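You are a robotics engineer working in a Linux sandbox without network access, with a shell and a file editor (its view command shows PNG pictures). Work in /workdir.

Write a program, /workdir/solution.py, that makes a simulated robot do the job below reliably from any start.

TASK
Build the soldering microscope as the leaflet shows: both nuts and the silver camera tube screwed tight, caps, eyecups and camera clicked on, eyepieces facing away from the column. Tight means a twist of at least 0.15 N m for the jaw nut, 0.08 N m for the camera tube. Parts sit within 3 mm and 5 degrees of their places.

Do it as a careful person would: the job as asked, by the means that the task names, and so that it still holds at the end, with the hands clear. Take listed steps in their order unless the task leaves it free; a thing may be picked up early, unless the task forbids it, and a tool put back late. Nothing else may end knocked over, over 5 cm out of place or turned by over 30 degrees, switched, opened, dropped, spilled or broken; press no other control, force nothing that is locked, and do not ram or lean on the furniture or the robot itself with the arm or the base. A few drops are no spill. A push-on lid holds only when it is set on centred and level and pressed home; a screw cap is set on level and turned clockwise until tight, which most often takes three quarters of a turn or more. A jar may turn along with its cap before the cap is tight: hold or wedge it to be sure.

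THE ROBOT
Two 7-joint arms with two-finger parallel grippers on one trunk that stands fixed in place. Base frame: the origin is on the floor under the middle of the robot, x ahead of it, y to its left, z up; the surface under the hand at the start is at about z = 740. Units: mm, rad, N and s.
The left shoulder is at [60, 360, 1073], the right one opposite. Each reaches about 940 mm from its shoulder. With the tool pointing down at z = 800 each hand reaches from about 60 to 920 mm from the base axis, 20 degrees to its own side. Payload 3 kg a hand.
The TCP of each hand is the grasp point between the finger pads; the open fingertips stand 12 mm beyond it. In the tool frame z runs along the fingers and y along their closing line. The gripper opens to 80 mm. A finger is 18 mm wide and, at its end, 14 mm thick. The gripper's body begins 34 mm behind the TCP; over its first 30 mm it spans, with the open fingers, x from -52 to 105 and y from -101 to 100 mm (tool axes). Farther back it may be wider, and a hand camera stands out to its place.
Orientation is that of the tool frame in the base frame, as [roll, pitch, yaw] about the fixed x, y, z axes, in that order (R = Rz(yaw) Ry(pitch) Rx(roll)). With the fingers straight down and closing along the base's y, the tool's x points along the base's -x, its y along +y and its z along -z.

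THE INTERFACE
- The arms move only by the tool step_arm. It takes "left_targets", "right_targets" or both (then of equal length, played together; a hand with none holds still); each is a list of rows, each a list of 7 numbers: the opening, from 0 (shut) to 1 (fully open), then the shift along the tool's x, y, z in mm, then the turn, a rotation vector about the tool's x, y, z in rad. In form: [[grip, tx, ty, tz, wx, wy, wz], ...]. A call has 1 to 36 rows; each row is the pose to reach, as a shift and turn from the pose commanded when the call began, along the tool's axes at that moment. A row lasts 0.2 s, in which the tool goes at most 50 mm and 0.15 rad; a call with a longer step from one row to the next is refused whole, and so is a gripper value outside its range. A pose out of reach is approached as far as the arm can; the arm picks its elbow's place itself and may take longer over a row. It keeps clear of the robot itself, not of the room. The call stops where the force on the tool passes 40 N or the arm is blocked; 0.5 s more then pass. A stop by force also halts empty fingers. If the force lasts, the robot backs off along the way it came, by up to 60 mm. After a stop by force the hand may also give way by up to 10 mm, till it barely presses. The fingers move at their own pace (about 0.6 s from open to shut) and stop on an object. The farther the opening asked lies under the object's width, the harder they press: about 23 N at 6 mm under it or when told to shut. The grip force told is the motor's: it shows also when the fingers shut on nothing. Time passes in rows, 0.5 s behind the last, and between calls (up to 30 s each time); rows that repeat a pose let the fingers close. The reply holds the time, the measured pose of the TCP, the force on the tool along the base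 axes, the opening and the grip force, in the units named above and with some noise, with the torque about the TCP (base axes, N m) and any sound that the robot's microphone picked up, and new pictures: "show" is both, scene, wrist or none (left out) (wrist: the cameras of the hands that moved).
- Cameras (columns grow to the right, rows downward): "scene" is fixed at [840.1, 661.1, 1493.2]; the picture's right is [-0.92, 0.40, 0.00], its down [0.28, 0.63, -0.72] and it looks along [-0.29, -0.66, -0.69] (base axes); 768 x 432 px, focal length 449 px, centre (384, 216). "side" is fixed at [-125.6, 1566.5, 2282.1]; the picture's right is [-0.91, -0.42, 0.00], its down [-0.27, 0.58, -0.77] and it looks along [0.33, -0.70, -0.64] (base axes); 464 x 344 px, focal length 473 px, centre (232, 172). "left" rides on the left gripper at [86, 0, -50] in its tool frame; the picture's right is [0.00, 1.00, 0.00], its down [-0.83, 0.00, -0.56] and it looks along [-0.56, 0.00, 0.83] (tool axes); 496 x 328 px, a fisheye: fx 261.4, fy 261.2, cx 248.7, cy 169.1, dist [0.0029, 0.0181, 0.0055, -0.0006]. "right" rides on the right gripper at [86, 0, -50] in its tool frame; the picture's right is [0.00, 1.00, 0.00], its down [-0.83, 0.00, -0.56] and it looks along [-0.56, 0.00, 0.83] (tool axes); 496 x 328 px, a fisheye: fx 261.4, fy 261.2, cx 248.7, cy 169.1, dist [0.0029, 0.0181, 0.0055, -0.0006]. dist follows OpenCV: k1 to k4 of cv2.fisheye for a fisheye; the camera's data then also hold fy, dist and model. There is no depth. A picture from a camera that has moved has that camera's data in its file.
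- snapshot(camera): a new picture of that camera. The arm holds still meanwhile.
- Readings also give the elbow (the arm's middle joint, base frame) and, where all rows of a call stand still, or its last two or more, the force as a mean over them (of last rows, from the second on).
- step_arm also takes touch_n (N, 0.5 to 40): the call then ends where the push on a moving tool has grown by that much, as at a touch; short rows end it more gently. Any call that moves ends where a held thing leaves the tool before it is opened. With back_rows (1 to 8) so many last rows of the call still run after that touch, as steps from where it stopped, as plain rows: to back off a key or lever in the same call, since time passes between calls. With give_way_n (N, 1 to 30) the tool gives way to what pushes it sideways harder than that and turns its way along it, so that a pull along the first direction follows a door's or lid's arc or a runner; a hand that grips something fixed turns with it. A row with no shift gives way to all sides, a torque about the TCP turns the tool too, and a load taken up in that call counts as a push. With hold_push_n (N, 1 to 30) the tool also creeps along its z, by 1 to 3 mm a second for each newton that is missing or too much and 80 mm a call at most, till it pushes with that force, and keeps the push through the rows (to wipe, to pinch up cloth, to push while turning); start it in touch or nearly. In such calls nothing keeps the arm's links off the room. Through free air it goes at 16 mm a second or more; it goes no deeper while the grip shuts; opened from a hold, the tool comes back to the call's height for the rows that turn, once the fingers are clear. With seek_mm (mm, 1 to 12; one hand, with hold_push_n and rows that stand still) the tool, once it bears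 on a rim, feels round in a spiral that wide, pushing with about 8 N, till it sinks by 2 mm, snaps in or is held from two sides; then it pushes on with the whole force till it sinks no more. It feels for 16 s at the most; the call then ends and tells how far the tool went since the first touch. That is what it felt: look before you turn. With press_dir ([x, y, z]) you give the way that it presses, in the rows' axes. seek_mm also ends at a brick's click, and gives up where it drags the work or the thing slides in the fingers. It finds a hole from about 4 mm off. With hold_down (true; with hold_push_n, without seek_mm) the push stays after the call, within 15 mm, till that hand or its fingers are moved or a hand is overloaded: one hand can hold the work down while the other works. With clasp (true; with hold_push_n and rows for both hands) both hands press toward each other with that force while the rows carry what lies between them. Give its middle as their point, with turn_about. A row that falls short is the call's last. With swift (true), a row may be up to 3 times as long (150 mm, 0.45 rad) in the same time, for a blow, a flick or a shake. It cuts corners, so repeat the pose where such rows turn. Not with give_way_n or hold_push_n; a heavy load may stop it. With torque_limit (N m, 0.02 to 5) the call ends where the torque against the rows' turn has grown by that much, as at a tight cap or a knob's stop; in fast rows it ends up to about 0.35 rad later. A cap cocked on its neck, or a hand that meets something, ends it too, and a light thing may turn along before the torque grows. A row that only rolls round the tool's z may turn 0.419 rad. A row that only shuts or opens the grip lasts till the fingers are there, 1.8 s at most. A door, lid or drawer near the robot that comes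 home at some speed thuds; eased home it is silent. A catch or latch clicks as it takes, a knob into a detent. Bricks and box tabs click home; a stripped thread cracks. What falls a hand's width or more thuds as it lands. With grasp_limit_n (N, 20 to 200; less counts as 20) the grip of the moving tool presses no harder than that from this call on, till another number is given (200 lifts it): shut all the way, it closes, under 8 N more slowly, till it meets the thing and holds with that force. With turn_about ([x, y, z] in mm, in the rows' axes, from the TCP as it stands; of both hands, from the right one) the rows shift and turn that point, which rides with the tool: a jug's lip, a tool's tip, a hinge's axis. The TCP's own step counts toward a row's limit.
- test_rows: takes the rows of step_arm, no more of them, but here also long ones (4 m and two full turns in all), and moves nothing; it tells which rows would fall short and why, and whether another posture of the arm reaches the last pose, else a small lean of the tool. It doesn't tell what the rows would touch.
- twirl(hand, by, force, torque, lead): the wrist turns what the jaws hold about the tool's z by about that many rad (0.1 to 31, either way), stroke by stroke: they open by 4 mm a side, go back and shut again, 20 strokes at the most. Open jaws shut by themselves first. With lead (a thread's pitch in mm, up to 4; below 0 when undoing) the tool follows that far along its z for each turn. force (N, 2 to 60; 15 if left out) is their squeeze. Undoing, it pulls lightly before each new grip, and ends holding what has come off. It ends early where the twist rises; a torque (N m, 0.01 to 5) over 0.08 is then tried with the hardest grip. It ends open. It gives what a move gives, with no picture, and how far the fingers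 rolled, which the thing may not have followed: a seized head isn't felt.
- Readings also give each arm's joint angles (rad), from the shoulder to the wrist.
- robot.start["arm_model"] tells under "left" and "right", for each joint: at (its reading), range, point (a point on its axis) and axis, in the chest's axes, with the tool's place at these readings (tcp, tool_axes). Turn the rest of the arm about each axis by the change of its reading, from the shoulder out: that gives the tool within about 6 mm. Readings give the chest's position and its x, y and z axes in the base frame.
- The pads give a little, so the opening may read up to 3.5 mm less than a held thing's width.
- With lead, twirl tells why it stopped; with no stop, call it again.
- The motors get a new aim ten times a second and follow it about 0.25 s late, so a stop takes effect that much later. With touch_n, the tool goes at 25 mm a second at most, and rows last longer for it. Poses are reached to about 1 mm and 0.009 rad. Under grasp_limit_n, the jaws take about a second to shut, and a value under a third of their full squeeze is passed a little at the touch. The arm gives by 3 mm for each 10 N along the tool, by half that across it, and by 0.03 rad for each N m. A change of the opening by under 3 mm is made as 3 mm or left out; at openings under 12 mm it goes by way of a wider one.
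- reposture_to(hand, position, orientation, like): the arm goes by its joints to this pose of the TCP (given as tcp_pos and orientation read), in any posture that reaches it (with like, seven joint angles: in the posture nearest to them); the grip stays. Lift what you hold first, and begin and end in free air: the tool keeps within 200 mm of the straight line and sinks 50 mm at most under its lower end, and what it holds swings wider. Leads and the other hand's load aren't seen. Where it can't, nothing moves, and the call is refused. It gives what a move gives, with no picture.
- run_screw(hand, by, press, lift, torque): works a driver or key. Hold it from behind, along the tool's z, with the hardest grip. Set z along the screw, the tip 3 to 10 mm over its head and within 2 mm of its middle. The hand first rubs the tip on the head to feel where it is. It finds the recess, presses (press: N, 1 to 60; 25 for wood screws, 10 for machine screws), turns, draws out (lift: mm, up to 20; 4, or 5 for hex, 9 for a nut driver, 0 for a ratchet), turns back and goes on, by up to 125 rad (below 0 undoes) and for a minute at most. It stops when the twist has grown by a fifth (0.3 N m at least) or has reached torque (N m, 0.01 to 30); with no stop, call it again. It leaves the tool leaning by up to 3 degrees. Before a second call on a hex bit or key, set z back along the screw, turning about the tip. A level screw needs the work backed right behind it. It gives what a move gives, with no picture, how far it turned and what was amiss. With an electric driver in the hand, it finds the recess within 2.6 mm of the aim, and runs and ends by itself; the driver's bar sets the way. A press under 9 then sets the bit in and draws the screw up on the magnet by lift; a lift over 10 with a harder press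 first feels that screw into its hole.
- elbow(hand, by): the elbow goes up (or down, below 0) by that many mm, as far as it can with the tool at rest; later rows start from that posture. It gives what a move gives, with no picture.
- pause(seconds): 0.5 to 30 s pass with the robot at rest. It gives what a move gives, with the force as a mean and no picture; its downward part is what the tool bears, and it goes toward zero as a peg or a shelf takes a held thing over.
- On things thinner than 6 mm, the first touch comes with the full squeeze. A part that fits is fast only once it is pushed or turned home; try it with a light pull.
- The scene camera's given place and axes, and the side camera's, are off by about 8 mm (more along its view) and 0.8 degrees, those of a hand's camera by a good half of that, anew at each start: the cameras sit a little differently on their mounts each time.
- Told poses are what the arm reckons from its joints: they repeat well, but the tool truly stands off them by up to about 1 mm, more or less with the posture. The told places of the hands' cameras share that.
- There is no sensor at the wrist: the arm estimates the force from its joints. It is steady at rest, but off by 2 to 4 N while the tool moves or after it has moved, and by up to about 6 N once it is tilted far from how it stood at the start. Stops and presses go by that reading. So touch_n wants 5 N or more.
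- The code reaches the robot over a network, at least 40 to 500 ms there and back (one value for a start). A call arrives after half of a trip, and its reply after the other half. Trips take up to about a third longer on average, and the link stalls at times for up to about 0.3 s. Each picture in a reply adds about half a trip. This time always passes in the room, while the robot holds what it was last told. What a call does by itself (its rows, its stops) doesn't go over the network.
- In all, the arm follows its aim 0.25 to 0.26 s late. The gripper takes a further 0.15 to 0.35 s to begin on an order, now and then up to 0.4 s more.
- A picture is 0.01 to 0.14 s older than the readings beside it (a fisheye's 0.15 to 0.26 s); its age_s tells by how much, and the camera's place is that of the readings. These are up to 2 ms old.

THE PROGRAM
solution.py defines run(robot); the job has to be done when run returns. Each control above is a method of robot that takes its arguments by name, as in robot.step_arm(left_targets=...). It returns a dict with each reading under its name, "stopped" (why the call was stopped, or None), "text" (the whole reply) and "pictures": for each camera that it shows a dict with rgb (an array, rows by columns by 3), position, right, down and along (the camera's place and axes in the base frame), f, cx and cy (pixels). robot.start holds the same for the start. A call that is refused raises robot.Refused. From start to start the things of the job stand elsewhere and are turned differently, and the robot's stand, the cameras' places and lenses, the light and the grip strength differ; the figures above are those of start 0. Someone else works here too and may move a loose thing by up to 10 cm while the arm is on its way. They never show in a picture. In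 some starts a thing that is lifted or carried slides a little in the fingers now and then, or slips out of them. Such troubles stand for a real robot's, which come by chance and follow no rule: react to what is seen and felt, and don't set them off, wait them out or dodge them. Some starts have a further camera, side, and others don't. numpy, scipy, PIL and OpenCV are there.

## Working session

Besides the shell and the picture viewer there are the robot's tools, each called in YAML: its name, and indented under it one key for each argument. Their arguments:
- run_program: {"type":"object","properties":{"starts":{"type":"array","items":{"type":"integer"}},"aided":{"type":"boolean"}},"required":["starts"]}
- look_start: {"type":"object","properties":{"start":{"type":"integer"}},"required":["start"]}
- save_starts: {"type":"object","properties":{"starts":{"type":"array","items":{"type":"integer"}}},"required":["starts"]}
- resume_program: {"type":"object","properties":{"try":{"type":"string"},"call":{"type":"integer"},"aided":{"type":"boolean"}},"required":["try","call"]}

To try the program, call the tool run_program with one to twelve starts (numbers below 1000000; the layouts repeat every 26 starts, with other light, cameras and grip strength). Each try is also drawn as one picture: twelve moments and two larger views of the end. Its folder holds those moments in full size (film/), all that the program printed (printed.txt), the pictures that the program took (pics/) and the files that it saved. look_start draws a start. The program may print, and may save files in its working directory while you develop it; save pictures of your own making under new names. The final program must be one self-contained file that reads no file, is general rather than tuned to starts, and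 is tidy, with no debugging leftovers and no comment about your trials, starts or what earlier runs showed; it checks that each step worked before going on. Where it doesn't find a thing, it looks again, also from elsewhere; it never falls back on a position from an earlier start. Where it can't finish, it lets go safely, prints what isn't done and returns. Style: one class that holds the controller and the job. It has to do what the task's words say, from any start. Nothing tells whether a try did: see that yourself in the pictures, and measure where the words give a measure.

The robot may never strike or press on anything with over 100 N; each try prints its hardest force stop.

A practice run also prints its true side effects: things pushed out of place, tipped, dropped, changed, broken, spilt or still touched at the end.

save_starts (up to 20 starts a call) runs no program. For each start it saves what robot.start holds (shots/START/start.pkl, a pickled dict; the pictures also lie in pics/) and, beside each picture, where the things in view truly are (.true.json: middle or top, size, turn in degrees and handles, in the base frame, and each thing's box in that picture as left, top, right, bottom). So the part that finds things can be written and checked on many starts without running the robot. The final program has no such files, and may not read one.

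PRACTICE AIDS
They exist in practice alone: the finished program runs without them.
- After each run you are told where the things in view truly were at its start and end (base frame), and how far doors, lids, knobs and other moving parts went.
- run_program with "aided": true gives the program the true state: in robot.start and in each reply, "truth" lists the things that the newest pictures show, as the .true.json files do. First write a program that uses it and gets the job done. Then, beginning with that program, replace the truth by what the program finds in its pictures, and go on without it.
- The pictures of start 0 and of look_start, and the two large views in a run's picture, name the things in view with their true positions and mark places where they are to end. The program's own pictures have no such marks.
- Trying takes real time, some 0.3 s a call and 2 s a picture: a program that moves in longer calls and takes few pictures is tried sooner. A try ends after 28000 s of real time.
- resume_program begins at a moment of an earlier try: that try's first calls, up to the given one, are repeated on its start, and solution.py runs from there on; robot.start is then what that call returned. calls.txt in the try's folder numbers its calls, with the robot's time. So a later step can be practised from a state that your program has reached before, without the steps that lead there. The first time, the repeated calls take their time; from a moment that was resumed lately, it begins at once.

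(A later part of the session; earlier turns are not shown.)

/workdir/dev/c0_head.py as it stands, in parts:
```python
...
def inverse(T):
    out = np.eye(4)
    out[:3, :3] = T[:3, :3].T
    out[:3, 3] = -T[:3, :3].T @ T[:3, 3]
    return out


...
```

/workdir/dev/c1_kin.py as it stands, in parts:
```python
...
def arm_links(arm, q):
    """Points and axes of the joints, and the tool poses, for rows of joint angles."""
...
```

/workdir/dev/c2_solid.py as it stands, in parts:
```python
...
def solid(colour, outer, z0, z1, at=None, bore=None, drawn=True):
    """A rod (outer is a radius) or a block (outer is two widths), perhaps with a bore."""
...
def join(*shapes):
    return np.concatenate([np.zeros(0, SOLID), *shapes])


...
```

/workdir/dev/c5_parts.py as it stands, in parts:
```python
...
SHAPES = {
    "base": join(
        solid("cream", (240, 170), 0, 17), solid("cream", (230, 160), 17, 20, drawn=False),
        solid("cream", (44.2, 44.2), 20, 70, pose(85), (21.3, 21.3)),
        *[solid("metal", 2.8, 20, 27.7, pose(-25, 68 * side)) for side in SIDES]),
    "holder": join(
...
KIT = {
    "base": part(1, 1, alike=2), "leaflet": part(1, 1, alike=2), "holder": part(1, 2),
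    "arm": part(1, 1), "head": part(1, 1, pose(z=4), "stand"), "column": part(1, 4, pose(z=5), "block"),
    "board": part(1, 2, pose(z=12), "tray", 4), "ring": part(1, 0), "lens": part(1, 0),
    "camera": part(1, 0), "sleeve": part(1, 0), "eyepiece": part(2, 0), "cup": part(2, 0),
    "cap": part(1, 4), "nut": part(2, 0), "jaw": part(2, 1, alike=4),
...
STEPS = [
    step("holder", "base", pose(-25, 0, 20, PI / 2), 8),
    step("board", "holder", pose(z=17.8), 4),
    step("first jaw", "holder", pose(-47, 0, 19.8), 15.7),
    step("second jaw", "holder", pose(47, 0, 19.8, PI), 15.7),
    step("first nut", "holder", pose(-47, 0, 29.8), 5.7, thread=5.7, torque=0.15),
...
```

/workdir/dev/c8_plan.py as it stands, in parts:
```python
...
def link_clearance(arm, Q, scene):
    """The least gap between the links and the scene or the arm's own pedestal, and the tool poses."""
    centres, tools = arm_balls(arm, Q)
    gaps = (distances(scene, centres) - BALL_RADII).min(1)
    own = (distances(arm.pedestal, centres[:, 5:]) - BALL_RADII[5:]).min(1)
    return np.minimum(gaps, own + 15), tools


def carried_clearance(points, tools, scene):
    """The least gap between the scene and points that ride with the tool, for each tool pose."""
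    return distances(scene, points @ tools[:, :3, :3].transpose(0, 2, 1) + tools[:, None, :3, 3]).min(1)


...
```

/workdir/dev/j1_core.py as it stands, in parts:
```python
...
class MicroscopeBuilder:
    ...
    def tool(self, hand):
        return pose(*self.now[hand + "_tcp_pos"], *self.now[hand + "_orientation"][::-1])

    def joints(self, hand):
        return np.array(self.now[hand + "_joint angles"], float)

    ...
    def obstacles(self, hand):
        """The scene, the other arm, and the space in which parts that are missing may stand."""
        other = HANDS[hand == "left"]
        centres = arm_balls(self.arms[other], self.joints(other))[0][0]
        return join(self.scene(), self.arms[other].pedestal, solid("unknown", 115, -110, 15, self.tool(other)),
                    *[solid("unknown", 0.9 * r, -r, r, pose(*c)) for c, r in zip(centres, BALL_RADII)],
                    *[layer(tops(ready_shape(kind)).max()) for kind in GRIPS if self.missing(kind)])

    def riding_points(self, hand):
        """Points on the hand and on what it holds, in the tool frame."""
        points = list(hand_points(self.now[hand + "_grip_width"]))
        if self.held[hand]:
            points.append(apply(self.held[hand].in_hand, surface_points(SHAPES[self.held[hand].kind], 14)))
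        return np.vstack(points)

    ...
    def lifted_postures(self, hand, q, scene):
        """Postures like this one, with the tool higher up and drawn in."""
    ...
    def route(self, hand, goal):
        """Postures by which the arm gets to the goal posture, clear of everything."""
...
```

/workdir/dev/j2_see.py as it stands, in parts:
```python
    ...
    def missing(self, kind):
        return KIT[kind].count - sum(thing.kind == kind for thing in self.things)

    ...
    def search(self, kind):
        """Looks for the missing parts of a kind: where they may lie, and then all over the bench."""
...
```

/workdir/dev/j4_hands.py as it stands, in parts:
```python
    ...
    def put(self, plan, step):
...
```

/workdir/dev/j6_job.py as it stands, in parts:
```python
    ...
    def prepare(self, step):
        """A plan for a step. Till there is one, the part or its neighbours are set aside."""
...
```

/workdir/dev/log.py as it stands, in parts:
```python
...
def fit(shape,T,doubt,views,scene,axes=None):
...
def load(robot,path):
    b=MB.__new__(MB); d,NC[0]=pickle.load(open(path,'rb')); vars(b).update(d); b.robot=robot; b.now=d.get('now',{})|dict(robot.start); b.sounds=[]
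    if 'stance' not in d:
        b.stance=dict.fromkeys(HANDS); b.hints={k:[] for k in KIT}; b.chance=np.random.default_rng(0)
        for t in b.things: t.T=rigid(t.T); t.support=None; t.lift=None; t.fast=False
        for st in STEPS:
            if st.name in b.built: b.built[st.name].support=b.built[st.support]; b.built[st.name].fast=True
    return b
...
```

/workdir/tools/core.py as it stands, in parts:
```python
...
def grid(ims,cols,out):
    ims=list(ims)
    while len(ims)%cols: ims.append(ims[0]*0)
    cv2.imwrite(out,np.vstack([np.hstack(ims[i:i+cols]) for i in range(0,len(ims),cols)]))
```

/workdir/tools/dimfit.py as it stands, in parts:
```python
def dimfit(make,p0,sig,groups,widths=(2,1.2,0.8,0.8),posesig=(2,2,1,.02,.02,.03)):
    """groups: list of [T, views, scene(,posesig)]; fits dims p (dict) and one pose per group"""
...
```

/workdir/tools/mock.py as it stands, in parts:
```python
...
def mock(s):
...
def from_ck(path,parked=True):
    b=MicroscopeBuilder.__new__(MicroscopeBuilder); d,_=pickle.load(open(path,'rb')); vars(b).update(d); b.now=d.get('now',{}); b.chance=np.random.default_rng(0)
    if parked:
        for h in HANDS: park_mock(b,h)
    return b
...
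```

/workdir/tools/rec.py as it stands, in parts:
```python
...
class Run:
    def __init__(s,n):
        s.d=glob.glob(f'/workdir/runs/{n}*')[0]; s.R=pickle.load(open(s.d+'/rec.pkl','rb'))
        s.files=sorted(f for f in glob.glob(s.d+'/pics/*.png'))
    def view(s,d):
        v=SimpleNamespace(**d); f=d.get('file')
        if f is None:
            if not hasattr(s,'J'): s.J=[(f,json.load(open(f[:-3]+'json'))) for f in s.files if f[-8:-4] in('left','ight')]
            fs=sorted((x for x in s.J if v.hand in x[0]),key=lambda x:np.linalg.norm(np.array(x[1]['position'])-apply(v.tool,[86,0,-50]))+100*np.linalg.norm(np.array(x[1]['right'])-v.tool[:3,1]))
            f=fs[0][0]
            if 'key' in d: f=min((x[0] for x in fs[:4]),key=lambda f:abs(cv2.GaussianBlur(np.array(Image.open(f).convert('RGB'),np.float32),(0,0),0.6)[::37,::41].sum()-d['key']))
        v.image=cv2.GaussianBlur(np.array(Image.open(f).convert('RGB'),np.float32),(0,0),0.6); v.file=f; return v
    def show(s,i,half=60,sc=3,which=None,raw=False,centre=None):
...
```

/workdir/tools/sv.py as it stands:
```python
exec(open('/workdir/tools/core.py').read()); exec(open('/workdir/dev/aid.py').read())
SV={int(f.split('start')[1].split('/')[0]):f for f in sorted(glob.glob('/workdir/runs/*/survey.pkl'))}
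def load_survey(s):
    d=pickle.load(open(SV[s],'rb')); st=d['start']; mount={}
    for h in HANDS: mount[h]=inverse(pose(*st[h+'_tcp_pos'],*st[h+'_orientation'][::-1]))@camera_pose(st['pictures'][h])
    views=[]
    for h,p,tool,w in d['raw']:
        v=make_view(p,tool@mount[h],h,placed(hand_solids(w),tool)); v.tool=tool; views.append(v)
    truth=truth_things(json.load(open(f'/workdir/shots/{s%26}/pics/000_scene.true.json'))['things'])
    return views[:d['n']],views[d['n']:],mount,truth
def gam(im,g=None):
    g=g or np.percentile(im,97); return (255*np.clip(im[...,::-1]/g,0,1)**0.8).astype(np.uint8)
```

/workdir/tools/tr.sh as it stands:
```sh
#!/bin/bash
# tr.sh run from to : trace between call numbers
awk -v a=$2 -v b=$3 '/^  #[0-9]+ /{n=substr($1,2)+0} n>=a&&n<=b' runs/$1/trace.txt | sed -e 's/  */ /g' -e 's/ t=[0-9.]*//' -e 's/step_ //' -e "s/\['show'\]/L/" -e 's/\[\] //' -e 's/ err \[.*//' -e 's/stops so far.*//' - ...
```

View /workdir/view/g.png

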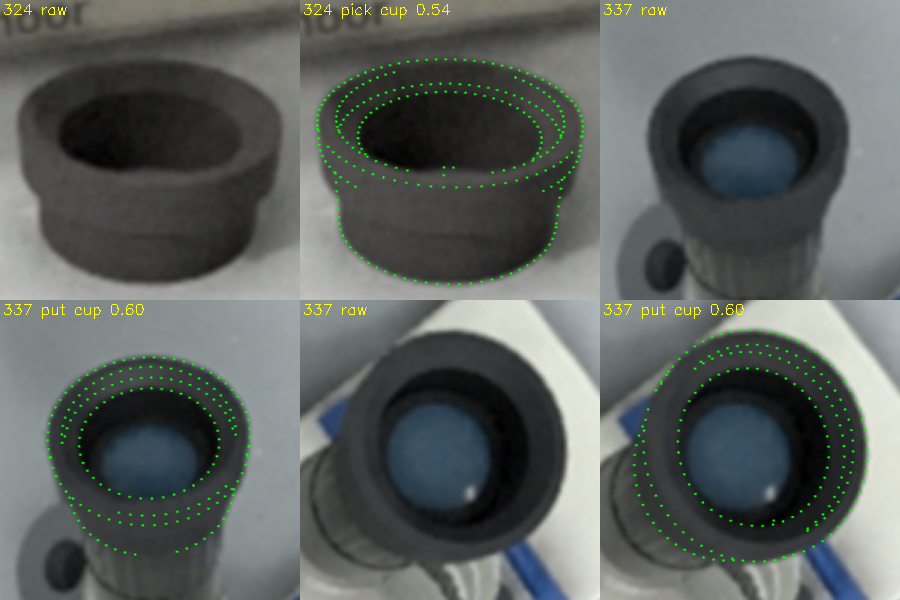

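```bash
cd /workdir; export OMP_NUM_THREADS=1 OPENBLAS_NUM_THREADS=1; cat > /tmp/t.py <<'E'
exec(open('/workdir/tools/rec.py').read()); exec(open('/workdir/tools/dimfit.py').read())
G=[]; H=[]
for s in (13,21,23,24,36,3):
    r=Run(f'031_start{s}/'[:-1]) if s!=3 else Run('031_start3')
    if s==3: r.d='/workdir/runs/031_start3'; r.R=pickle.load(open(r.d+'/rec.pkl','rb')); r.files=sorted(glob.glob(r.d+'/pics/*.png'))
    last=None
    for i,x in enumerate(r.R):
        if x['kind']=='cup' and x['who']=='pick' and len(x['views'])==2: G.append([x['T'],[r.view(d) for d in x['views']],x['scene'],(1,1,.1,1e-4,1e-4,1e-4)]); last=i
        if x['kind']=='cup' and x['who']=='gauge' and last==i-1: H.append([x['T0'],[r.view(d) for d in x['views']],join(),(.2,.2,.2,.01,.01,1e-4)])
make=lambda p: join(solid("black",p['r0'],0,p['z1'],bore=p['b']),solid("black",p['r1'],p['z1'],p['z2'],bore=p['b']),solid("black",p['r1'],p['z2'],p['z3'],bore=p['b2']))
p=dimfit(make,dict(r0=15.5,z1=8.5,r1=18,z2=14,z3=16.6,b=12.6,b2=16),dict(r0=1,z1=2,r1=1,z2=1.5,z3=1,b=1,b2=1),G)
make2=lambda p: join(solid("black",p['r0'],0,p['z1'],bore=p['b']),solid("black",p['r1'],p['z1'],p['z3'],bore=p['b']))
p2=dimfit(make2,{k:p[k] for k in('r0','z1','r1','z3','b')},dict(r0=1,z1=2,r1=1,z3=1,b=1),G)
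for mk,pp in ((make,p),(make2,p2)):
  for s in (.7,.74,.78,.82,.86):
    o=[]
    for T,V,_,_ in H:
        vs=[SimpleNamespace(**vars(v)) for v in V]
        for v in vs: v.focal=v.focal*[s,1]
        it=fit(mk(pp),T,[.2,.4,.2,.006,.012,.006],vs,join(),V[0].tool); o.append(it.support)
    print(s,np.round(o,2),np.mean(o).round(3))
pickle.dump((G,H,p,p2),open('/tmp/cup.pkl','wb'))
E
python /tmp/t.py
```

```text
Traceback (most recent call last):
  File "/tmp/t.py", line 11, in <module>
    p=dimfit(make,dict(r0=15.5,z1=8.5,r1=18,z2=14,z3=16.6,b=12.6,b2=16),dict(r0=1,z1=2,r1=1,z2=1.5,z3=1,b=1,b2=1),G)
  File "<string>", line 26, in dimfit
ZeroDivisionError: division by zero
```

```bash
cd /workdir; export OMP_NUM_THREADS=1 OPENBLAS_NUM_THREADS=1; sed -i "s#s.d=glob.glob(f'/workdir/runs/{n}\*')\[0\]#s.d=sorted(glob.glob(f'/workdir/runs/{n}*'))[0]#" tools/rec.py; cat > /tmp/t2.py <<'E'
exec(open('/workdir/tools/rec.py').read())
r=Run('031_start13'); print([(x['who'],x['kind'],len(x['views'])) for x in r.R[321:328]]); x=r.R[325]; print(x['T'].round(2),x['T0'].round(2))
E
python /tmp/t2.py
```

```text
[('locate_work', 'head', 3), ('put', 'eyepiece', 3), ('pick', 'cup', 1), ('pick', 'cup', 1), ('pick', 'cup', 2), ('gauge', 'cup', 1), ('gauge', 'cup', 1)]
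[[ 1.    0.    0.   -0.1 ]
 [-0.    1.   -0.   -0.03]
 [-0.    0.    1.    0.06]
 [ 0.    0.    0.    1.  ]] [[1. 0. 0. 0.]
 [0. 1. 0. 0.]
 [0. 0. 1. 0.]
 [0. 0. 0. 1.]]
```

```bash
cd /workdir; export OMP_NUM_THREADS=1 OPENBLAS_NUM_THREADS=1; sed -i "s#G.append(\[x\['T'\],#G.append([x['T']@x['shape']['T'][0]@inverse(SHAPES['cup']['T'][0]),#" /tmp/t.py; python /tmp/t.py
```

```text
support 0.613 r0=15.86(0.04) z1=10.03(0.12) r1=17.92(0.02) z2=13.94(0.07) z3=16.78(0.06) b=12.59(0.02) b2=17.91(0.02)
support 0.578 r0=15.91(0.05) z1=9.90(0.13) r1=17.90(0.02) z3=16.71(0.07) b=12.43(0.04)
0.7 [0.38 0.32 0.29 0.28 0.27 0.38 0.35 0.56 0.32 0.07 0.28] 0.319
0.74 [0.47 0.36 0.34 0.3  0.36 0.47 0.48 0.66 0.37 0.09 0.33] 0.384
0.78 [0.37 0.53 0.47 0.37 0.48 0.61 0.4  0.65 0.5  0.1  0.5 ] 0.452
0.82 [0.33 0.53 0.41 0.25 0.5  0.6  0.31 0.46 0.47 0.12 0.44] 0.4
0.86 [0.29 0.4  0.33 0.23 0.37 0.44 0.25 0.37 0.37 0.13 0.33] 0.32
0.7 [0.39 0.33 0.34 0.26 0.23 0.22 0.38 0.38 0.3  0.03 0.27] 0.285
0.74 [0.53 0.4  0.39 0.31 0.31 0.32 0.55 0.45 0.36 0.02 0.34] 0.361
0.78 [0.34 0.53 0.52 0.42 0.44 0.34 0.43 0.5  0.49 0.04 0.54] 0.418
0.82 [0.3  0.49 0.46 0.28 0.43 0.43 0.32 0.35 0.38 0.06 0.42] 0.356
0.86 [0.26 0.38 0.36 0.23 0.28 0.33 0.27 0.26 0.29 0.03 0.32] 0.273
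```

```bash
cd /workdir; export OMP_NUM_THREADS=1 OPENBLAS_NUM_THREADS=1; cat > /tmp/t.py <<'E'
import glob,re,numpy as np,collections
S=collections.defaultdict(list); low=[]
for f in sorted(glob.glob('/workdir/runs/031*/trace.txt')+glob.glob('/workdir/runs/028*/trace.txt')):
    L=[re.match(r'  \[(\d+)\] gauge (\w+) sup ([\d.]+) seen (\d+)',l) for l in open(f)]; L=[m for m in L if m]
    for k in range(0,len(L),3):
        s=[float(m[3]) for m in L[k:k+3]]; S[L[k][2]].append((max(s),int(L[k][4])))
        if max(s)<0.28 and L[k][2]!='cup': low.append(f"{f.split('/')[3][1:].replace('start','')}[{L[k][1]}]{L[k][2]}:{max(s)}")
for k,v in S.items(): v=np.array(v); print(k,len(v),np.percentile(v[:,0],[0,5,25,50,95]).round(2),np.percentile(v[:,1],[0,50]))
print(' '.join(low))
E
python /tmp/t.py; grep -h -E " w=[0-9.]+ g=0\.[0-9]" runs/031*/trace.txt | wc -l; python tools/held.py 031 | cut -c1-420
```

```text
holder 54 [0.35 0.38 0.42 0.44 0.52] [227. 276.]
board 54 [0.39 0.48 0.54 0.61 0.78] [136. 176.]
jaw 105 [0.41 0.45 0.57 0.63 0.74] [ 67. 107.]
nut 102 [0.31 0.48 0.64 0.68 0.79] [43. 66.]
column 57 [0.37 0.4  0.49 0.57 0.74] [16. 67.]
sleeve 162 [0.43 0.46 0.52 0.55 0.78] [ 83. 116.]
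eyepiece 44 [0.36 0.41 0.45 0.49 0.66] [ 74.  129.5]
arm 38 [0.24 0.31 0.41 0.44 0.55] [108. 526.]
cap 33 [0.32 0.43 0.56 0.6  0.75] [49. 96.]
ring 33 [0.24 0.25 0.29 0.31 0.56] [199. 246.]
lens 34 [0.4  0.42 0.47 0.49 0.55] [131.  235.5]
head 27 [0.27 0.28 0.31 0.34 0.38] [501. 564.]
tube 27 [0.37 0.42 0.5  0.58 0.77] [59. 97.]
camera 31 [0.17 0.18 0.23 0.4  0.48] [163. 204.]
cup 32 [0.14 0.17 0.2  0.25 0.49] [ 94. 139.]
28_13[170]ring:0.25 31_1[257]camera:0.17 31_1[260]camera:0.18 31_1[265]camera:0.19 31_1[268]camera:0.18 31_1[273]camera:0.19 31_1[276]camera:0.17 31_1[281]camera:0.2 31_20[173]ring:0.24 31_20[178]ring:0.25 31_20[266]camera:0.27 31_20[269]camera:0.23 31_20[274]camera:0.23 31_24[217]head:0.27 31_25[173]ring:0.26 31_25[255]camera:0.27 31_36[136]arm:0.24 31_36[141]arm:0.24
12391
031_start1 #516 sleeve [-2  0  2] t0/0; #570 cap [-1  0  3] t0/1
031_start13 #503 sleeve [-1 -2  2] t0/0
031_start17 #469 column [ 1  0 -2] t0/0; #479 column [-2  0 -2] t2/0; #494 column [ 2 -1 -3] t1/1; #565 arm [-1  0  6] t5/0
031_start20 #180 jaw [-19 -16  68] t0/0; #207 jaw [-1 -1  5] t8/0; #211 jaw [ 2 -1  0] t3/0
031_start21 
031_start23 #533 arm [1 0 6] t4/0; #564 cap [0 0 3] t0/0; #791 eyepiece [-3  0  3] t38/37; #814 eyepiece [-2  0  1] t36/36
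031_start24 #467 column [-4  0 -1] t2/0; #515 sleeve [-1  1  2] t0/1
031_start25 
031_start3 #804 ring [ 1 -1  1] t3/1
031_start36 #146 jaw [ 3 -1  1] t3/0; #606 sleeve [ 1 -2  2] t0/0; #654 cap [ 4  0 -2] t0/0; #657 cap [ 4  0 -2] t1/1; #959 eyepiece [-2  0  4] t36/36
```

```bash
cd /workdir; export OMP_NUM_THREADS=1 OPENBLAS_NUM_THREADS=1; cat > /tmp/t.py <<'E'
exec(open('/workdir/tools/rec.py').read())
o=[]
r=Run('031_start20'); o+=r.show(173,100,1.9,raw=True,which=[0])+r.show(269,100,1.9,raw=True,which=[0])
r=Run('031_start24'); o+=r.show(217,150,1.9*2/3,raw=True,which=[0],centre=[-10,0,80])
r=Run('031_start36'); o+=r.show(136,150,1.9*2/3,raw=True,which=[0])
grid(o,4,'/workdir/view/g.png')
E
python /tmp/t.py
```

```text
(no output)
```

View /workdir/view/g.png

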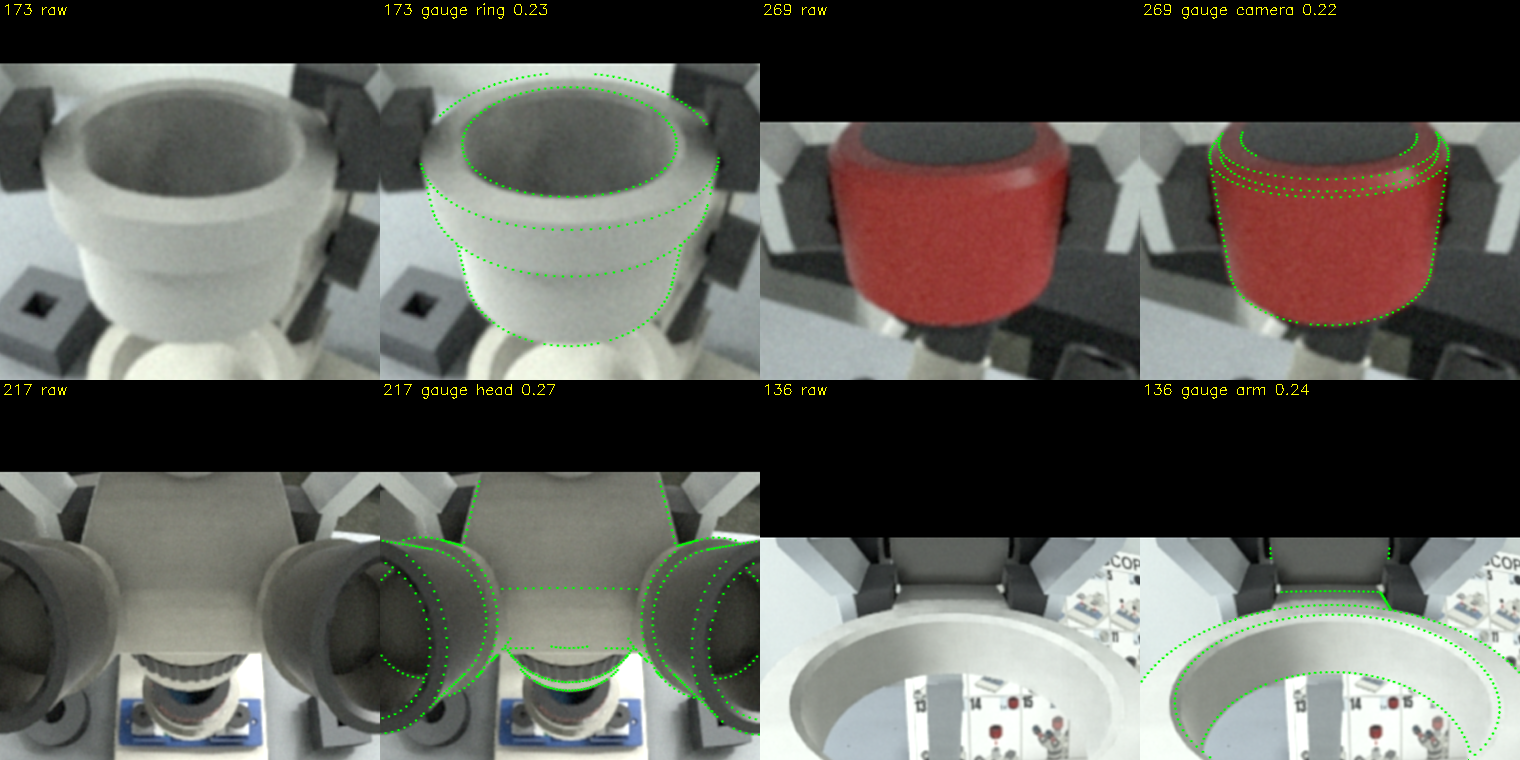

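```bash
cd /workdir; export OMP_NUM_THREADS=1 OPENBLAS_NUM_THREADS=1; cat > tools/groups.py <<'E'
exec(open('/workdir/tools/rec.py').read()); exec(open('/workdir/tools/dimfit.py').read())
def groups(kind,runs,skip=(),T00=None):
    G=[]
    for n in runs:
        r=Run(n); seen=0
        for i,x in enumerate(r.R):
            if x['kind']!=kind or (n,i) in skip: continue
            if x['who']=='pick' and len(x['views'])==2: G.append([x['T']@x['shape']['T'][0]@inverse(SHAPES[kind]['T'][0] if T00 is None else T00),[r.view(d) for d in x['views']],x['scene'],(1,1,.1,1e-4,1e-4,.01)])
            if x['who']=='gauge' and len(x['views'])==3 and x['doubt'][0]==2.5 and x['support']>.21 and seen<1:
                seen+=1; G.append([x['T'],[r.view(d) for d in x['views'][:2]],join(),(.4,.4,.4,.01,.01,.01)])
    return G
RUNS=[f'031_start{s}' for s in (13,20,21,23,24,25,36,3)]
E
cat > /tmp/t.py <<'E'
exec(open('/workdir/tools/groups.py').read())
import copy
def cp(G): return [list(g) for g in G]
G=groups('ring',RUNS)
dimfit(lambda p:SHAPES['ring'],dict(a=0),dict(a=1),cp(G))
dimfit(lambda p:join(solid("white",p['r0'],0,p['z1'],bore=p['b']),solid("white",p['r1'],p['z1'],p['z2'],bore=p['b']),solid("white",p['r2'],p['z2'],p['z3'],bore=p['b'])),dict(r0=26.1,z1=26.2,r1=29.5,z2=35,r2=23,z3=37,b=21.2),dict(r0=1,z1=1,r1=1,z2=2,r2=2,z3=1,b=1),cp(G))
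dimfit(lambda p:join(solid("white",p['r0'],0,p['z1'],bore=p['b']),solid("white",p['r1'],p['z1'],p['z3'],bore=p['b'])),dict(r0=26.1,z1=26.2,r1=29.,z3=36.5,b=21.2),dict(r0=1,z1=1,r1=1,z3=1,b=1),cp(G))
G=groups('camera',RUNS)
dimfit(lambda p:SHAPES['camera'],dict(a=0),dict(a=1),cp(G))
dimfit(lambda p:join(solid("black",14.2,0,p['z0'],drawn=False),solid("red",p['r0'],p['z0'],p['z1']),solid("red",p['r1'],p['z1'],p['z2']),solid("black",p['r2'],p['z2'],p['z2']+.2)),dict(z0=8.2,r0=21.85,z1=35.2,r1=19.9,z2=37.3,r2=15.9),dict(z0=1,r0=1,z1=1,r1=1,z2=1,r2=1),cp(G))
dimfit(lambda p:join(solid("black",14.2,0,p['z0'],drawn=False),solid("red",p['r0'],p['z0'],p['z1']),solid("black",p['r2'],p['z2']-.2,p['z2'])),dict(z0=8.2,r0=21.85,z1=35.2,z2=37.3,r2=15.9),dict(z0=1,r0=1,z1=1,z2=1,r2=1),cp(G))
E
python /tmp/t.py
```

```text
support 0.412 a=0.00(1.00)
support 0.432 r0=26.11(0.05) z1=26.06(0.13) r1=29.70(0.02) z2=36.50(0.07) r2=23.00(2.00) z3=35.57(0.10) b=21.27(0.02)
support 0.418 r0=26.16(0.05) z1=26.16(0.13) r1=29.72(0.02) z3=36.43(0.07) b=21.26(0.02)
support 0.452 a=0.00(1.00)
support 0.455 z0=8.32(0.17) r0=21.84(0.03) z1=35.16(0.14) r1=19.93(0.04) z2=37.31(0.13) r2=15.92(0.03)
support 0.496 z0=8.40(0.17) r0=21.84(0.03) z1=35.34(0.14) z2=37.54(0.13) r2=15.89(0.03)
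```

```bash
cd /workdir; cat > tools/events.py <<'E'
import glob,re,sys,numpy as np
for n in sys.argv[1:]:
  for f in sorted(glob.glob(f'/workdir/runs/{n}*/trace.txt')):
    out=[]; kind=None; t0=None; picks=0; carried=0
    for l in open(f):
        if l.startswith('* pick'): kind=l.split()[2]; t0=None; continue
        m=re.match(r'  #(\d+) (\w+) (\w) (\[.*?\]) p=\[(.*?)\].* w=([\d.]+) g=([\d.]+) t=([\d.]+) (.*)',l)
        if not m or not kind: continue
        z,w,g,t=float(m[5].split()[2]),float(m[6]),float(m[7]),float(m[8])
        if t0 is None:
            if g>1.5: t0,g0,w0,z0,tp,k=t,g,w,z,t,0; picks+=1; hand=m[3]
            continue
        if m[3]!=hand: continue
        k+=1
        if 'left the tool' in m[9]: out.append(f'{kind}:DROP k{k} {tp-t0:.0f}-{t-t0:.0f}s z{z-740:.0f}'); kind=None
        elif g<1 and w>w0+6: carried+=t-t0; kind=None
        elif kind!='cup' and (abs(g-g0)>3.5 or abs(w-w0)>0.6) and 'hold_push' not in m[4]: out.append(f'{kind}:k{k} {tp-t0:.0f}-{t-t0:.0f}s g{g0:.0f}>{g:.0f} w{w-w0:+.1f}')
        g0,tp=g,t; w0=w if g>1 else w0
    print(f.split('/')[3],picks,round(carried),'; '.join(out)[:600])
E
python tools/events.py 031 028
```

```text
031_start1 15 340 camera:k1 0-1s g32>0 w+0.9; camera:k2 1-2s g0>31 w-0.7
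031_start13 19 569 
031_start17 10 292 arm:DROP k2 1-2s z124; arm:k10 14-17s g23>29 w+0.0
031_start20 19 390 jaw:k2 1-2s g35>0 w+0.7; jaw:DROP k3 2-3s z87; jaw:k4 3-6s g28>35 w-0.4; lens:DROP k5 5-7s z205; eyepiece:DROP k5 5-6s z213
031_start21 20 548 
031_start23 21 572 tube:k1 0-1s g43>35 w-1.8; tube:k5 7-10s g35>27 w+0.4; cup:DROP k3 2-3s z84
031_start24 21 588 
031_start25 15 384 
031_start3 20 489 
031_start36 18 567 jaw:k7 14-16s g22>27 w+0.0
028_start10 13 257 
028_start11 13 921 jaw:k15 38-39s g33>1 w+10.3
028_start12 13 240 sleeve:k1 0-2s g29>36 w+0.0; sleeve:k1 0-2s g28>36 w+0.0
028_start13 19 376 
028_start14 13 311 
028_start16 13 350 
028_start17 20 469 head:k1 0-2s g30>0 w+6.0; head:k2 2-3s g0>0 w+6.0; head:k3 3-4s g0>0 w+6.0; head:k4 4-6s g0>0 w+6.0; head:k5 6-7s g0>0 w+6.0; head:k6 7-8s g0>0 w+6.0; head:k7 8-10s g0>0 w+6.0; head:k8 10-12s g0>0 w+6.0; head:k9 12-14s g0>0 w+6.0; head:k10 14-15s g0>0 w+6.0; head:k11 15-17s g0>0 w+6.0; head:k12 17-19s g0>0 w+6.0; head:k1 0-1s g28>0 w+6.0; head:k2 1-3s g0>0 w+6.0; head:k3 3-4s g0>0 w+6.0; head:k4 4-6s g0>0 w+6.0; head:k5 6-7s g0>0 w+6.0; head:k6 7-8s g0>0 w+6.0; head:k7 8-10s g0>0 w+6.0; head:k8 10-12s g0>0 w+6.0; head:k9 12-14s g0>0 w+6.0; head:k10 14-15s g0>0 w+6.0; head:k11 15-18s g0>0 w+6.0
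028_start18 3 71 
```

```bash
cd /workdir; export OMP_NUM_THREADS=1 OPENBLAS_NUM_THREADS=1; tools/tr.sh 031_start25 779 792 150 | head -24;  tools/tr.sh 031_start23 163 168 150 | head; tools/tr.sh 031_start36 967 971 150 | grep -v '^ \[' | head; cat > /tmp/t.py <<'E'
exec(open('/workdir/tools/mock.py').read())
b=from_ck('/workdir/runs/031_start25/ck_rest.pkl',False); h='right'; print(b.joints(h),b.tool(h)[:3,3])
st=STEPS[15]; p=b.prepare(st); s=p.take; print(s.hand,s.q.round(2),s.high[:3,3],s.cost,p.put.cost)
arm=b.arms[h]; sc=b.obstacles(h); pts=b.riding_points(h)
for q in (b.joints(h),s.q):
    l,t=link_clearance(arm,q,sc); print(l,carried_clearance(pts,t,join(sc,arm.pedestal)),[ (arm_links(arm,x)[2][0][:3,3].round(),round(link_clearance(arm,x,sc)[0][0])) for x in b.lifted_postures(h,q,sc)])
print({k:b.missing(k) for k in KIT if b.missing(k)})
t0=time.time()
for i in range(3):
    try: print(len(b.route(h,s.q)))
    except RuntimeError as e: print(e)
print(time.time()-t0)
E
python /tmp/t.py
```

```text
 #779 repos r p=[ 574. -357.5 843.9] F=[0.4 1.4 0.4] Tz=0.01 w=54.0 g=0.1 
 #780 r L p=[ 573.8 -357.6 843.9] F=[0.5 1.5 0.5] Tz=0.02 w=38.8 g=0.2 
 [268] pick eyepiece sup 0.69 seen 116 move [-0.2 0.5 -0.43 0. -0. -0. ]
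 #781 r L p=[ 573.1 -356.6 798.5] F=[ 0.7 1.3 -1.7] Tz=0.04 w=38.8 g=0.2 
 [269] pick eyepiece sup 0.00 seen 156 move [ 0.17 -0.13 -0. -0. 0. -0. ]
* TROUBLE the eyepiece is not where it was
 #782 r p=[ 572.8 -356.8 813.2] F=[ 0.4 2. -2.5] Tz=-0.09 w=38.8 g=0.1 
 #783 r p=[ 573.4 -356.9 843.3] F=[ 0.5 1. -2. ] Tz=0.03 w=38.8 g=0.1 
* SEARCH ['eyepiece'] [ 574. -357.]
 #784 repos r p=[ 569. -350.4 860.1] F=[ 0.1 1.5 -1.9] Tz=0.01 w=38.8 g=0.1 
 #785 r L p=[ 569. -350.6 860. ] F=[ 0. 1.5 -1.9] Tz=0.01 w=38.8 g=0.0 
 #786 repos r p=[ 607.7 -357.5 855.2] F=[-1.2 3.5 -2.4] Tz=0.25 w=38.8 g=0.1 
 #787 r L p=[ 607.5 -357.8 855.5] F=[-0.7 3.4 -2.4] Tz=0.2 w=38.8 g=0.0 
 #788 repos r p=[ 541.9 -358. 856.2] F=[ 1.6 2.1 -1.4] Tz=0.02 w=38.8 g=0.0 
 #789 r L p=[ 542. -358. 856.2] F=[ 1.7 2.2 -1.4] Tz=-0.02 w=38.8 g=0.1 
 #790 repos r p=[ 571.3 -363.7 860.5] F=[-0.5 2.1 -1.3] Tz=0.02 w=38.8 g=0.1 
 #791 r L p=[ 571.2 -363.9 860.5] F=[-0.2 2. -1.3] Tz=0.05 w=38.8 g=0.0 
 cand eyepiece 531,-296:0.64/0.00
* pick eyepiece [393.31 -60.98 739.64] right 15 [ 0. 0. 34.] 0.0 0.3 0.1
* TROUBLE no clear way for the right arm
* pick eyepiece [393.31 -60.98 739.64] right 15 [ 0. 0. 34.] 0.0 0.3 0.1
* TROUBLE no clear way for the right arm
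* pick eyepiece [393.31 -60.98 739.64] right 15 [ 0. 0. 34.] 0.0 0.3 0.1
* TROUBLE no clear way for the right arm
 #163 l L p=[502.9 -90.1 862.3] F=[1.2 1.6 1.3] Tz=0.1 w=44.3 g=0.0 
 #164 l L p=[545.6 -63.9 862.7] F=[ 0.8 -0.7 1.1] Tz=0.09 w=44.3 g=0.1 
 #165 l p=[529. -33.1 862.4] F=[ 0.8 -1.2 1.3] Tz=0.1 w=44.3 g=0.0 
 [55] locate_work base+holder+board sup 0.57 seen 1186 move [-0. 0.02 0.13 -0.01 -0.03 0.04]
 [56] put jaw sup 0.78 seen 267 move [-0.44 -0.53 0.15 -0.12 -0.76 0.03]
* off first jaw [-0.44 -0.53 0.15 -0.12 -0.76 0.03]
== before second jaw call 165 clock 374.7 cpu 92
* pick jaw [540.09 280.56 739.77] left 15 [ 0. 0. 16.8] 0.0 1.9 1.3
* TROUBLE no clear way for the left arm
* pick jaw [540.09 280.56 739.77] left 15 [ 0. 0. 16.8] 0.0 1.9 1.3
 #967 r L p=[ 618.3 -22.7 1109.1] F=[-1.8 2.2 -0.7] Tz=-0.18 w=38.7 g=0.1 
 #968 r L p=[ 527.3 -47.4 1044.5] F=[-0.5 3.1 0. ] Tz=-0.23 w=38.7 g=0.0 
 #969 r p=[ 570.1 -80.1 1077.6] F=[-1.1 4.4 -0.1] Tz=-0.34 w=38.7 g=0.1 
* off first eyepiece [-0.62 -0.21 0.49 -0.22 0.29 0. ]
== before second eyepiece call 969 clock 2096.6 cpu 208
* pick eyepiece [527.69 -83.66 740.22] right 15 [ 0. 0. 34.] 0.0 0.4 0.1
* TROUBLE no clear way for the right arm
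* pick eyepiece [527.69 -83.66 740.22] right 15 [ 0. 0. 34.] 0.0 0.4 0.1
 #970 repos r p=[336.1 158.5 951.5] F=[0. 2.5 0.2] Tz=-0.02 w=38.7 g=0.0 
 #971 repos r p=[527.3 -83.5 843.8] F=[-0.8 3.5 -0.1] Tz=-0.12 w=38.7 g=0.1 
[-0.    0.27  0.01  2.33 -0.18  0.6  -0.94] [ 571.2 -363.9  860.5]
right [ 0.95  0.17 -0.21  2.58 -0.61  0.38 -1.31] [393.31 -60.98 843.64] 0.2562529403704712 0.13194583446627645
[915.] [70.66] [(array([ 571., -364.,  900.]), 915), (array([ 571., -364.,  990.]), 915), (array([ 571., -364., 1080.]), 915), (array([ 571., -364., 1170.]), 915), (array([ 571., -364., 1260.]), 915)]
[42.63] [42.14] [(array([393., -61., 900.]), 55), (array([393., -61., 990.]), 112), (array([ 393.,  -61., 1080.]), 227), (array([ 393.,  -61., 1170.]), 915), (array([ 393.,  -61., 1260.]), 915)]
{}
2
no clear way for the right arm
no clear way for the right arm
28.46647572517395
```

```bash
cd /workdir; export OMP_NUM_THREADS=1 OPENBLAS_NUM_THREADS=1; sed -n '/^def distances/,/^def /p' dev/c2_solid.py; cat > /tmp/t.py <<'E'
exec(open('/workdir/tools/mock.py').read())
b=from_ck('/workdir/runs/031_start25/ck_rest.pkl',False); h='right'
st=STEPS[15]; p=b.prepare(st); s=p.take
arm=b.arms[h]; sc=b.obstacles(h); pts=b.riding_points(h)
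def gaps(Q):
    l,t=link_clearance(arm,Q,sc); return l.round(),carried_clearance(pts,t,join(sc,arm.pedestal)).round()
L=b.lifted_postures(h,s.q,sc)
print(*gaps(np.linspace(s.q,L[-1],14)),sep='\n')
print(*gaps(np.linspace(s.q,b.joints(h),14)),sep='\n')
print(b.tool('left')[:3,3],b.built['head'].T[:3,3])
E
python /tmp/t.py
```

```text
def distances(solids, points):
    """The signed distance of each point from the nearest solid; bores count as filled."""
    points = np.asarray(points, float)
    best = np.full(points.shape[:-1], 1e3)
    low, high = points.reshape(-1, 3).min(0), points.reshape(-1, 3).max(0)
    centre, extent = solids["T"][:, :3, 3], extents(solids)
    for s in solids[((centre - extent < high + 130) & (centre + extent > low - 130)).all(1)]:
        x, y, z = np.moveaxis(abs((points - s["T"][:3, 3]) @ s["T"][:3, :3]), -1, 0)
        z = z - s["half"][2]
        if s["round"]:
            x, y = np.hypot(x, y) - s["half"][0], -1e3
        else:
            x, y = x - s["half"][0], y - s["half"][1]
        outside = np.sqrt(np.maximum(x, 0) ** 2 + np.maximum(y, 0) ** 2 + np.maximum(z, 0) ** 2)
        best = np.minimum(best, outside + np.minimum(np.maximum(np.maximum(x, y), z), 0))
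    return best


def rim_points(half, is_round, spacing):
[ 43.  35.  37.  47.  65.  83. 102. 126. 154. 185. 218. 251. 286. 321.]
[ 42.  20.   8.  -4.  -7.   9.  20.  46.  64.  89. 119. 152. 187. 222.]
[ 43.  20.   1.  -9.  -8.   5.  26.  51.  78. 107. 129. 146. 166. 188.]
[42. 14. -3. -5.  8. 34. 54. 74. 71. 61. 57. 57. 60. 71.]
[ 330.1  410.2 1299.7] [533.89  -1.94 892.66]
```

```bash
cd /workdir; cat > /tmp/t.py <<'E'
import glob,re,collections,numpy as np
S=collections.defaultdict(list); Z=collections.defaultdict(list)
for f in sorted(glob.glob('/workdir/runs/031*/trace.txt')):
    seek=None
    for l in open(f):
        if l.startswith('* pick'): kind=l.split()[2]
        if 'seek_mm' in l: seek=re.search(r'#(\d+)',l)[1]
        if l.startswith('* inserted'):
            v=np.array(re.search(r'\[(.*?)\]',l)[1].split(),float)
            if seek or 'False' in l: S[kind].append(f"{f.split('/')[3][9:]}#{seek}:{'ok' if 'True' in l else 'NO'}{v[2]:.0f}")
            else: Z[kind].append(v[2])
            seek=None
for k in Z: print(k,len(Z[k]),np.percentile(Z[k],[0,50,100]).round(1),' '.join(S[k]))
E
python /tmp/t.py
```

```text
holder 10 [-0.7  0.2  0.6] 
board 10 [-0.   0.3  1.8] 
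jaw 17 [-0.8  0.6  2.2] 13#194:ok-0 20#214:ok-1 21#129:ok1
nut 20 [5.2 6.1 7.2] 
column 10 [-3.  -0.3  2.5] 17#475:NO48 17#486:NO48 24#463:NO49
sleeve 10 [1.5 3.  5.2] 
arm 10 [-2.9  1.6  2.1] 17#568:NO72
cap 7 [0.4 0.8 1. ] 23#567:ok4 36#664:ok1
ring 8 [-1.2  0.4  0.9] 21#572:ok-2
lens 9 [0.2 0.7 1.2] 
head 9 [-0.5  0.2  0.7] 
tube 9 [2.8 3.4 3.9] 
camera 8 [0.  0.4 1.4] 1#804:NO15 1#815:NO37 1#825:NO37
eyepiece 13 [-0.9  0.5  4.6] 
cup 9 [-45.4  -1.7   0. ] 23#864:ok-2
```

```bash
cd /workdir; export OMP_NUM_THREADS=1 OPENBLAS_NUM_THREADS=1; sed -n 1,62p dev/c2_solid.py; sed -n '/^def edge_points/,$p' dev/c2_solid.py
```

```text
# ---------------------------------------------------------------- solids

SOLID = np.dtype([("T", float, (4, 4)), ("half", float, 3), ("round", bool), ("bore", float, 2),
                  ("round_bore", bool), ("colour", float, 3), ("vague", bool), ("drawn", bool)])

# Colours are relative to the bench top. Metal mirrors its surroundings, so its colour is vague.
COLOURS = {
    "bench": (1.0, 1.0, 1.0), "cream": (1.6, 1.52, 1.3), "white": (1.65, 1.6, 1.45),
    "black": (0.34, 0.33, 0.31), "foam": (0.52, 0.51, 0.49), "blue": (0.25, 0.45, 0.95),
    "cyan": (0.3, 0.95, 1.1), "green": (0.3, 0.7, 0.35), "red": (1.3, 0.25, 0.22),
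    "glass": (0.42, 0.66, 0.85), "metal": (1.15, 1.15, 1.1), "unknown": (1.0, 1.0, 1.0),
}


def solid(colour, outer, z0, z1, at=None, bore=None, drawn=True):
    """A rod (outer is a radius) or a block (outer is two widths), perhaps with a bore."""
    s = np.zeros(1, SOLID)
    s["T"] = (np.eye(4) if at is None else at) @ pose(z=(z0 + z1) / 2)
    s["round"] = np.isscalar(outer)
    s["half"][0, :2] = outer if np.isscalar(outer) else np.divide(outer, 2)
    s["half"][0, 2] = (z1 - z0) / 2
    if bore is not None:
        s["round_bore"] = np.isscalar(bore)
        s["bore"] = bore if np.isscalar(bore) else np.divide(bore, 2)
    s["colour"] = COLOURS[colour]
    s["vague"] = colour in ("metal", "unknown")
    s["drawn"] = drawn
    return s


def join(*shapes):
    return np.concatenate([np.zeros(0, SOLID), *shapes])


def placed(shape, T):
    out = shape.copy()
    out["T"] = T @ shape["T"]
    return out


def prism_span(o, d, half, is_round):
    """Where rays enter and leave endless upright prisms."""
    low, high = (-half - o) / d, (half - o) / d
    enter, leave = np.minimum(low, high).max(1), np.maximum(low, high).min(1)
    a, b = dot(d, d), dot(o, d)
    square = b * b - a * (dot(o, o) - half[:, 0] ** 2)
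    root = np.where(square > 0, np.sqrt(abs(square)), -1e6)
    return np.where(is_round, (-b - root) / a, enter), np.where(is_round, (-b + root) / a, leave)


def cast(solids, origin, rays):
    """For each ray the distance, the solid, its surface normal and whether that is in a bore."""
    centre = solids["T"][:, :3, 3] - origin
    along = rays @ centre.T
    reach = dot(solids["half"], solids["half"])
    ray, which = np.nonzero((dot(centre, centre) - along ** 2 < reach) & (along > -np.sqrt(reach)))
    R = solids["T"][which, :3, :3]
    half, bore = solids["half"][which], solids["bore"][which]
    o = -np.einsum("nji,nj->ni", R, centre[which])
    d = np.einsum("nji,nj->ni", R, rays[ray]) + 1e-9
    enter, leave = prism_span(o[:, :2], d[:, :2], half[:, :2], solids["round"][which])
def edge_points(solids, eye, spacing):
    """Points on the edges and outlines of solids as seen from the eye, and their tangents."""
    points, tangents, source = [], [], []
    for k, s in enumerate(solids):
        if not s["drawn"]:
            continue
        seen_from = apply(inverse(s["T"]), eye)
        sections = [(s["half"][:2], s["round"])]
        if s["bore"][0] > 0:
            sections.append((s["bore"], s["round_bore"]))
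        for is_bore, (half, is_round) in enumerate(sections):
            rim, along = rim_points(half, is_round, spacing)
            ends = (-1, 1) if s["half"][2] > 0.3 else (np.sign(seen_from[2]),)
            spots = [np.c_[rim, np.full(len(rim), end)] for end in ends]
            ways = [np.c_[along, np.zeros(len(rim))] for _ in ends]
            corners = [(-1, -1), (-1, 1), (1, -1), (1, 1)]
            if is_round:
                off = np.arccos(min(1.0, half[0] / (np.hypot(*seen_from[:2]) + 1e-9)))
                a = np.arctan2(seen_from[1], seen_from[0]) + np.array([-off, off])
                corners = np.c_[np.cos(a), np.sin(a)]
            if not is_bore and s["half"][2] > 1.2:
                run = spread(s["half"][2], spacing)
                spots += [np.c_[np.tile(corner, (len(run), 1)), run] for corner in corners]
                ways += [np.tile([0.0, 0.0, 1.0], (len(run), 1)) for _ in corners]
            spots = np.vstack(spots)
            points.append(apply(s["T"], spots * np.r_[half, s["half"][2]]))
            tangents.append(np.vstack(ways) @ s["T"][:3, :3].T)
            source.append(np.c_[spots, np.full(len(spots), k), np.full(len(spots), is_bore)])
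    return np.vstack(points), np.vstack(tangents), np.vstack(source)
```

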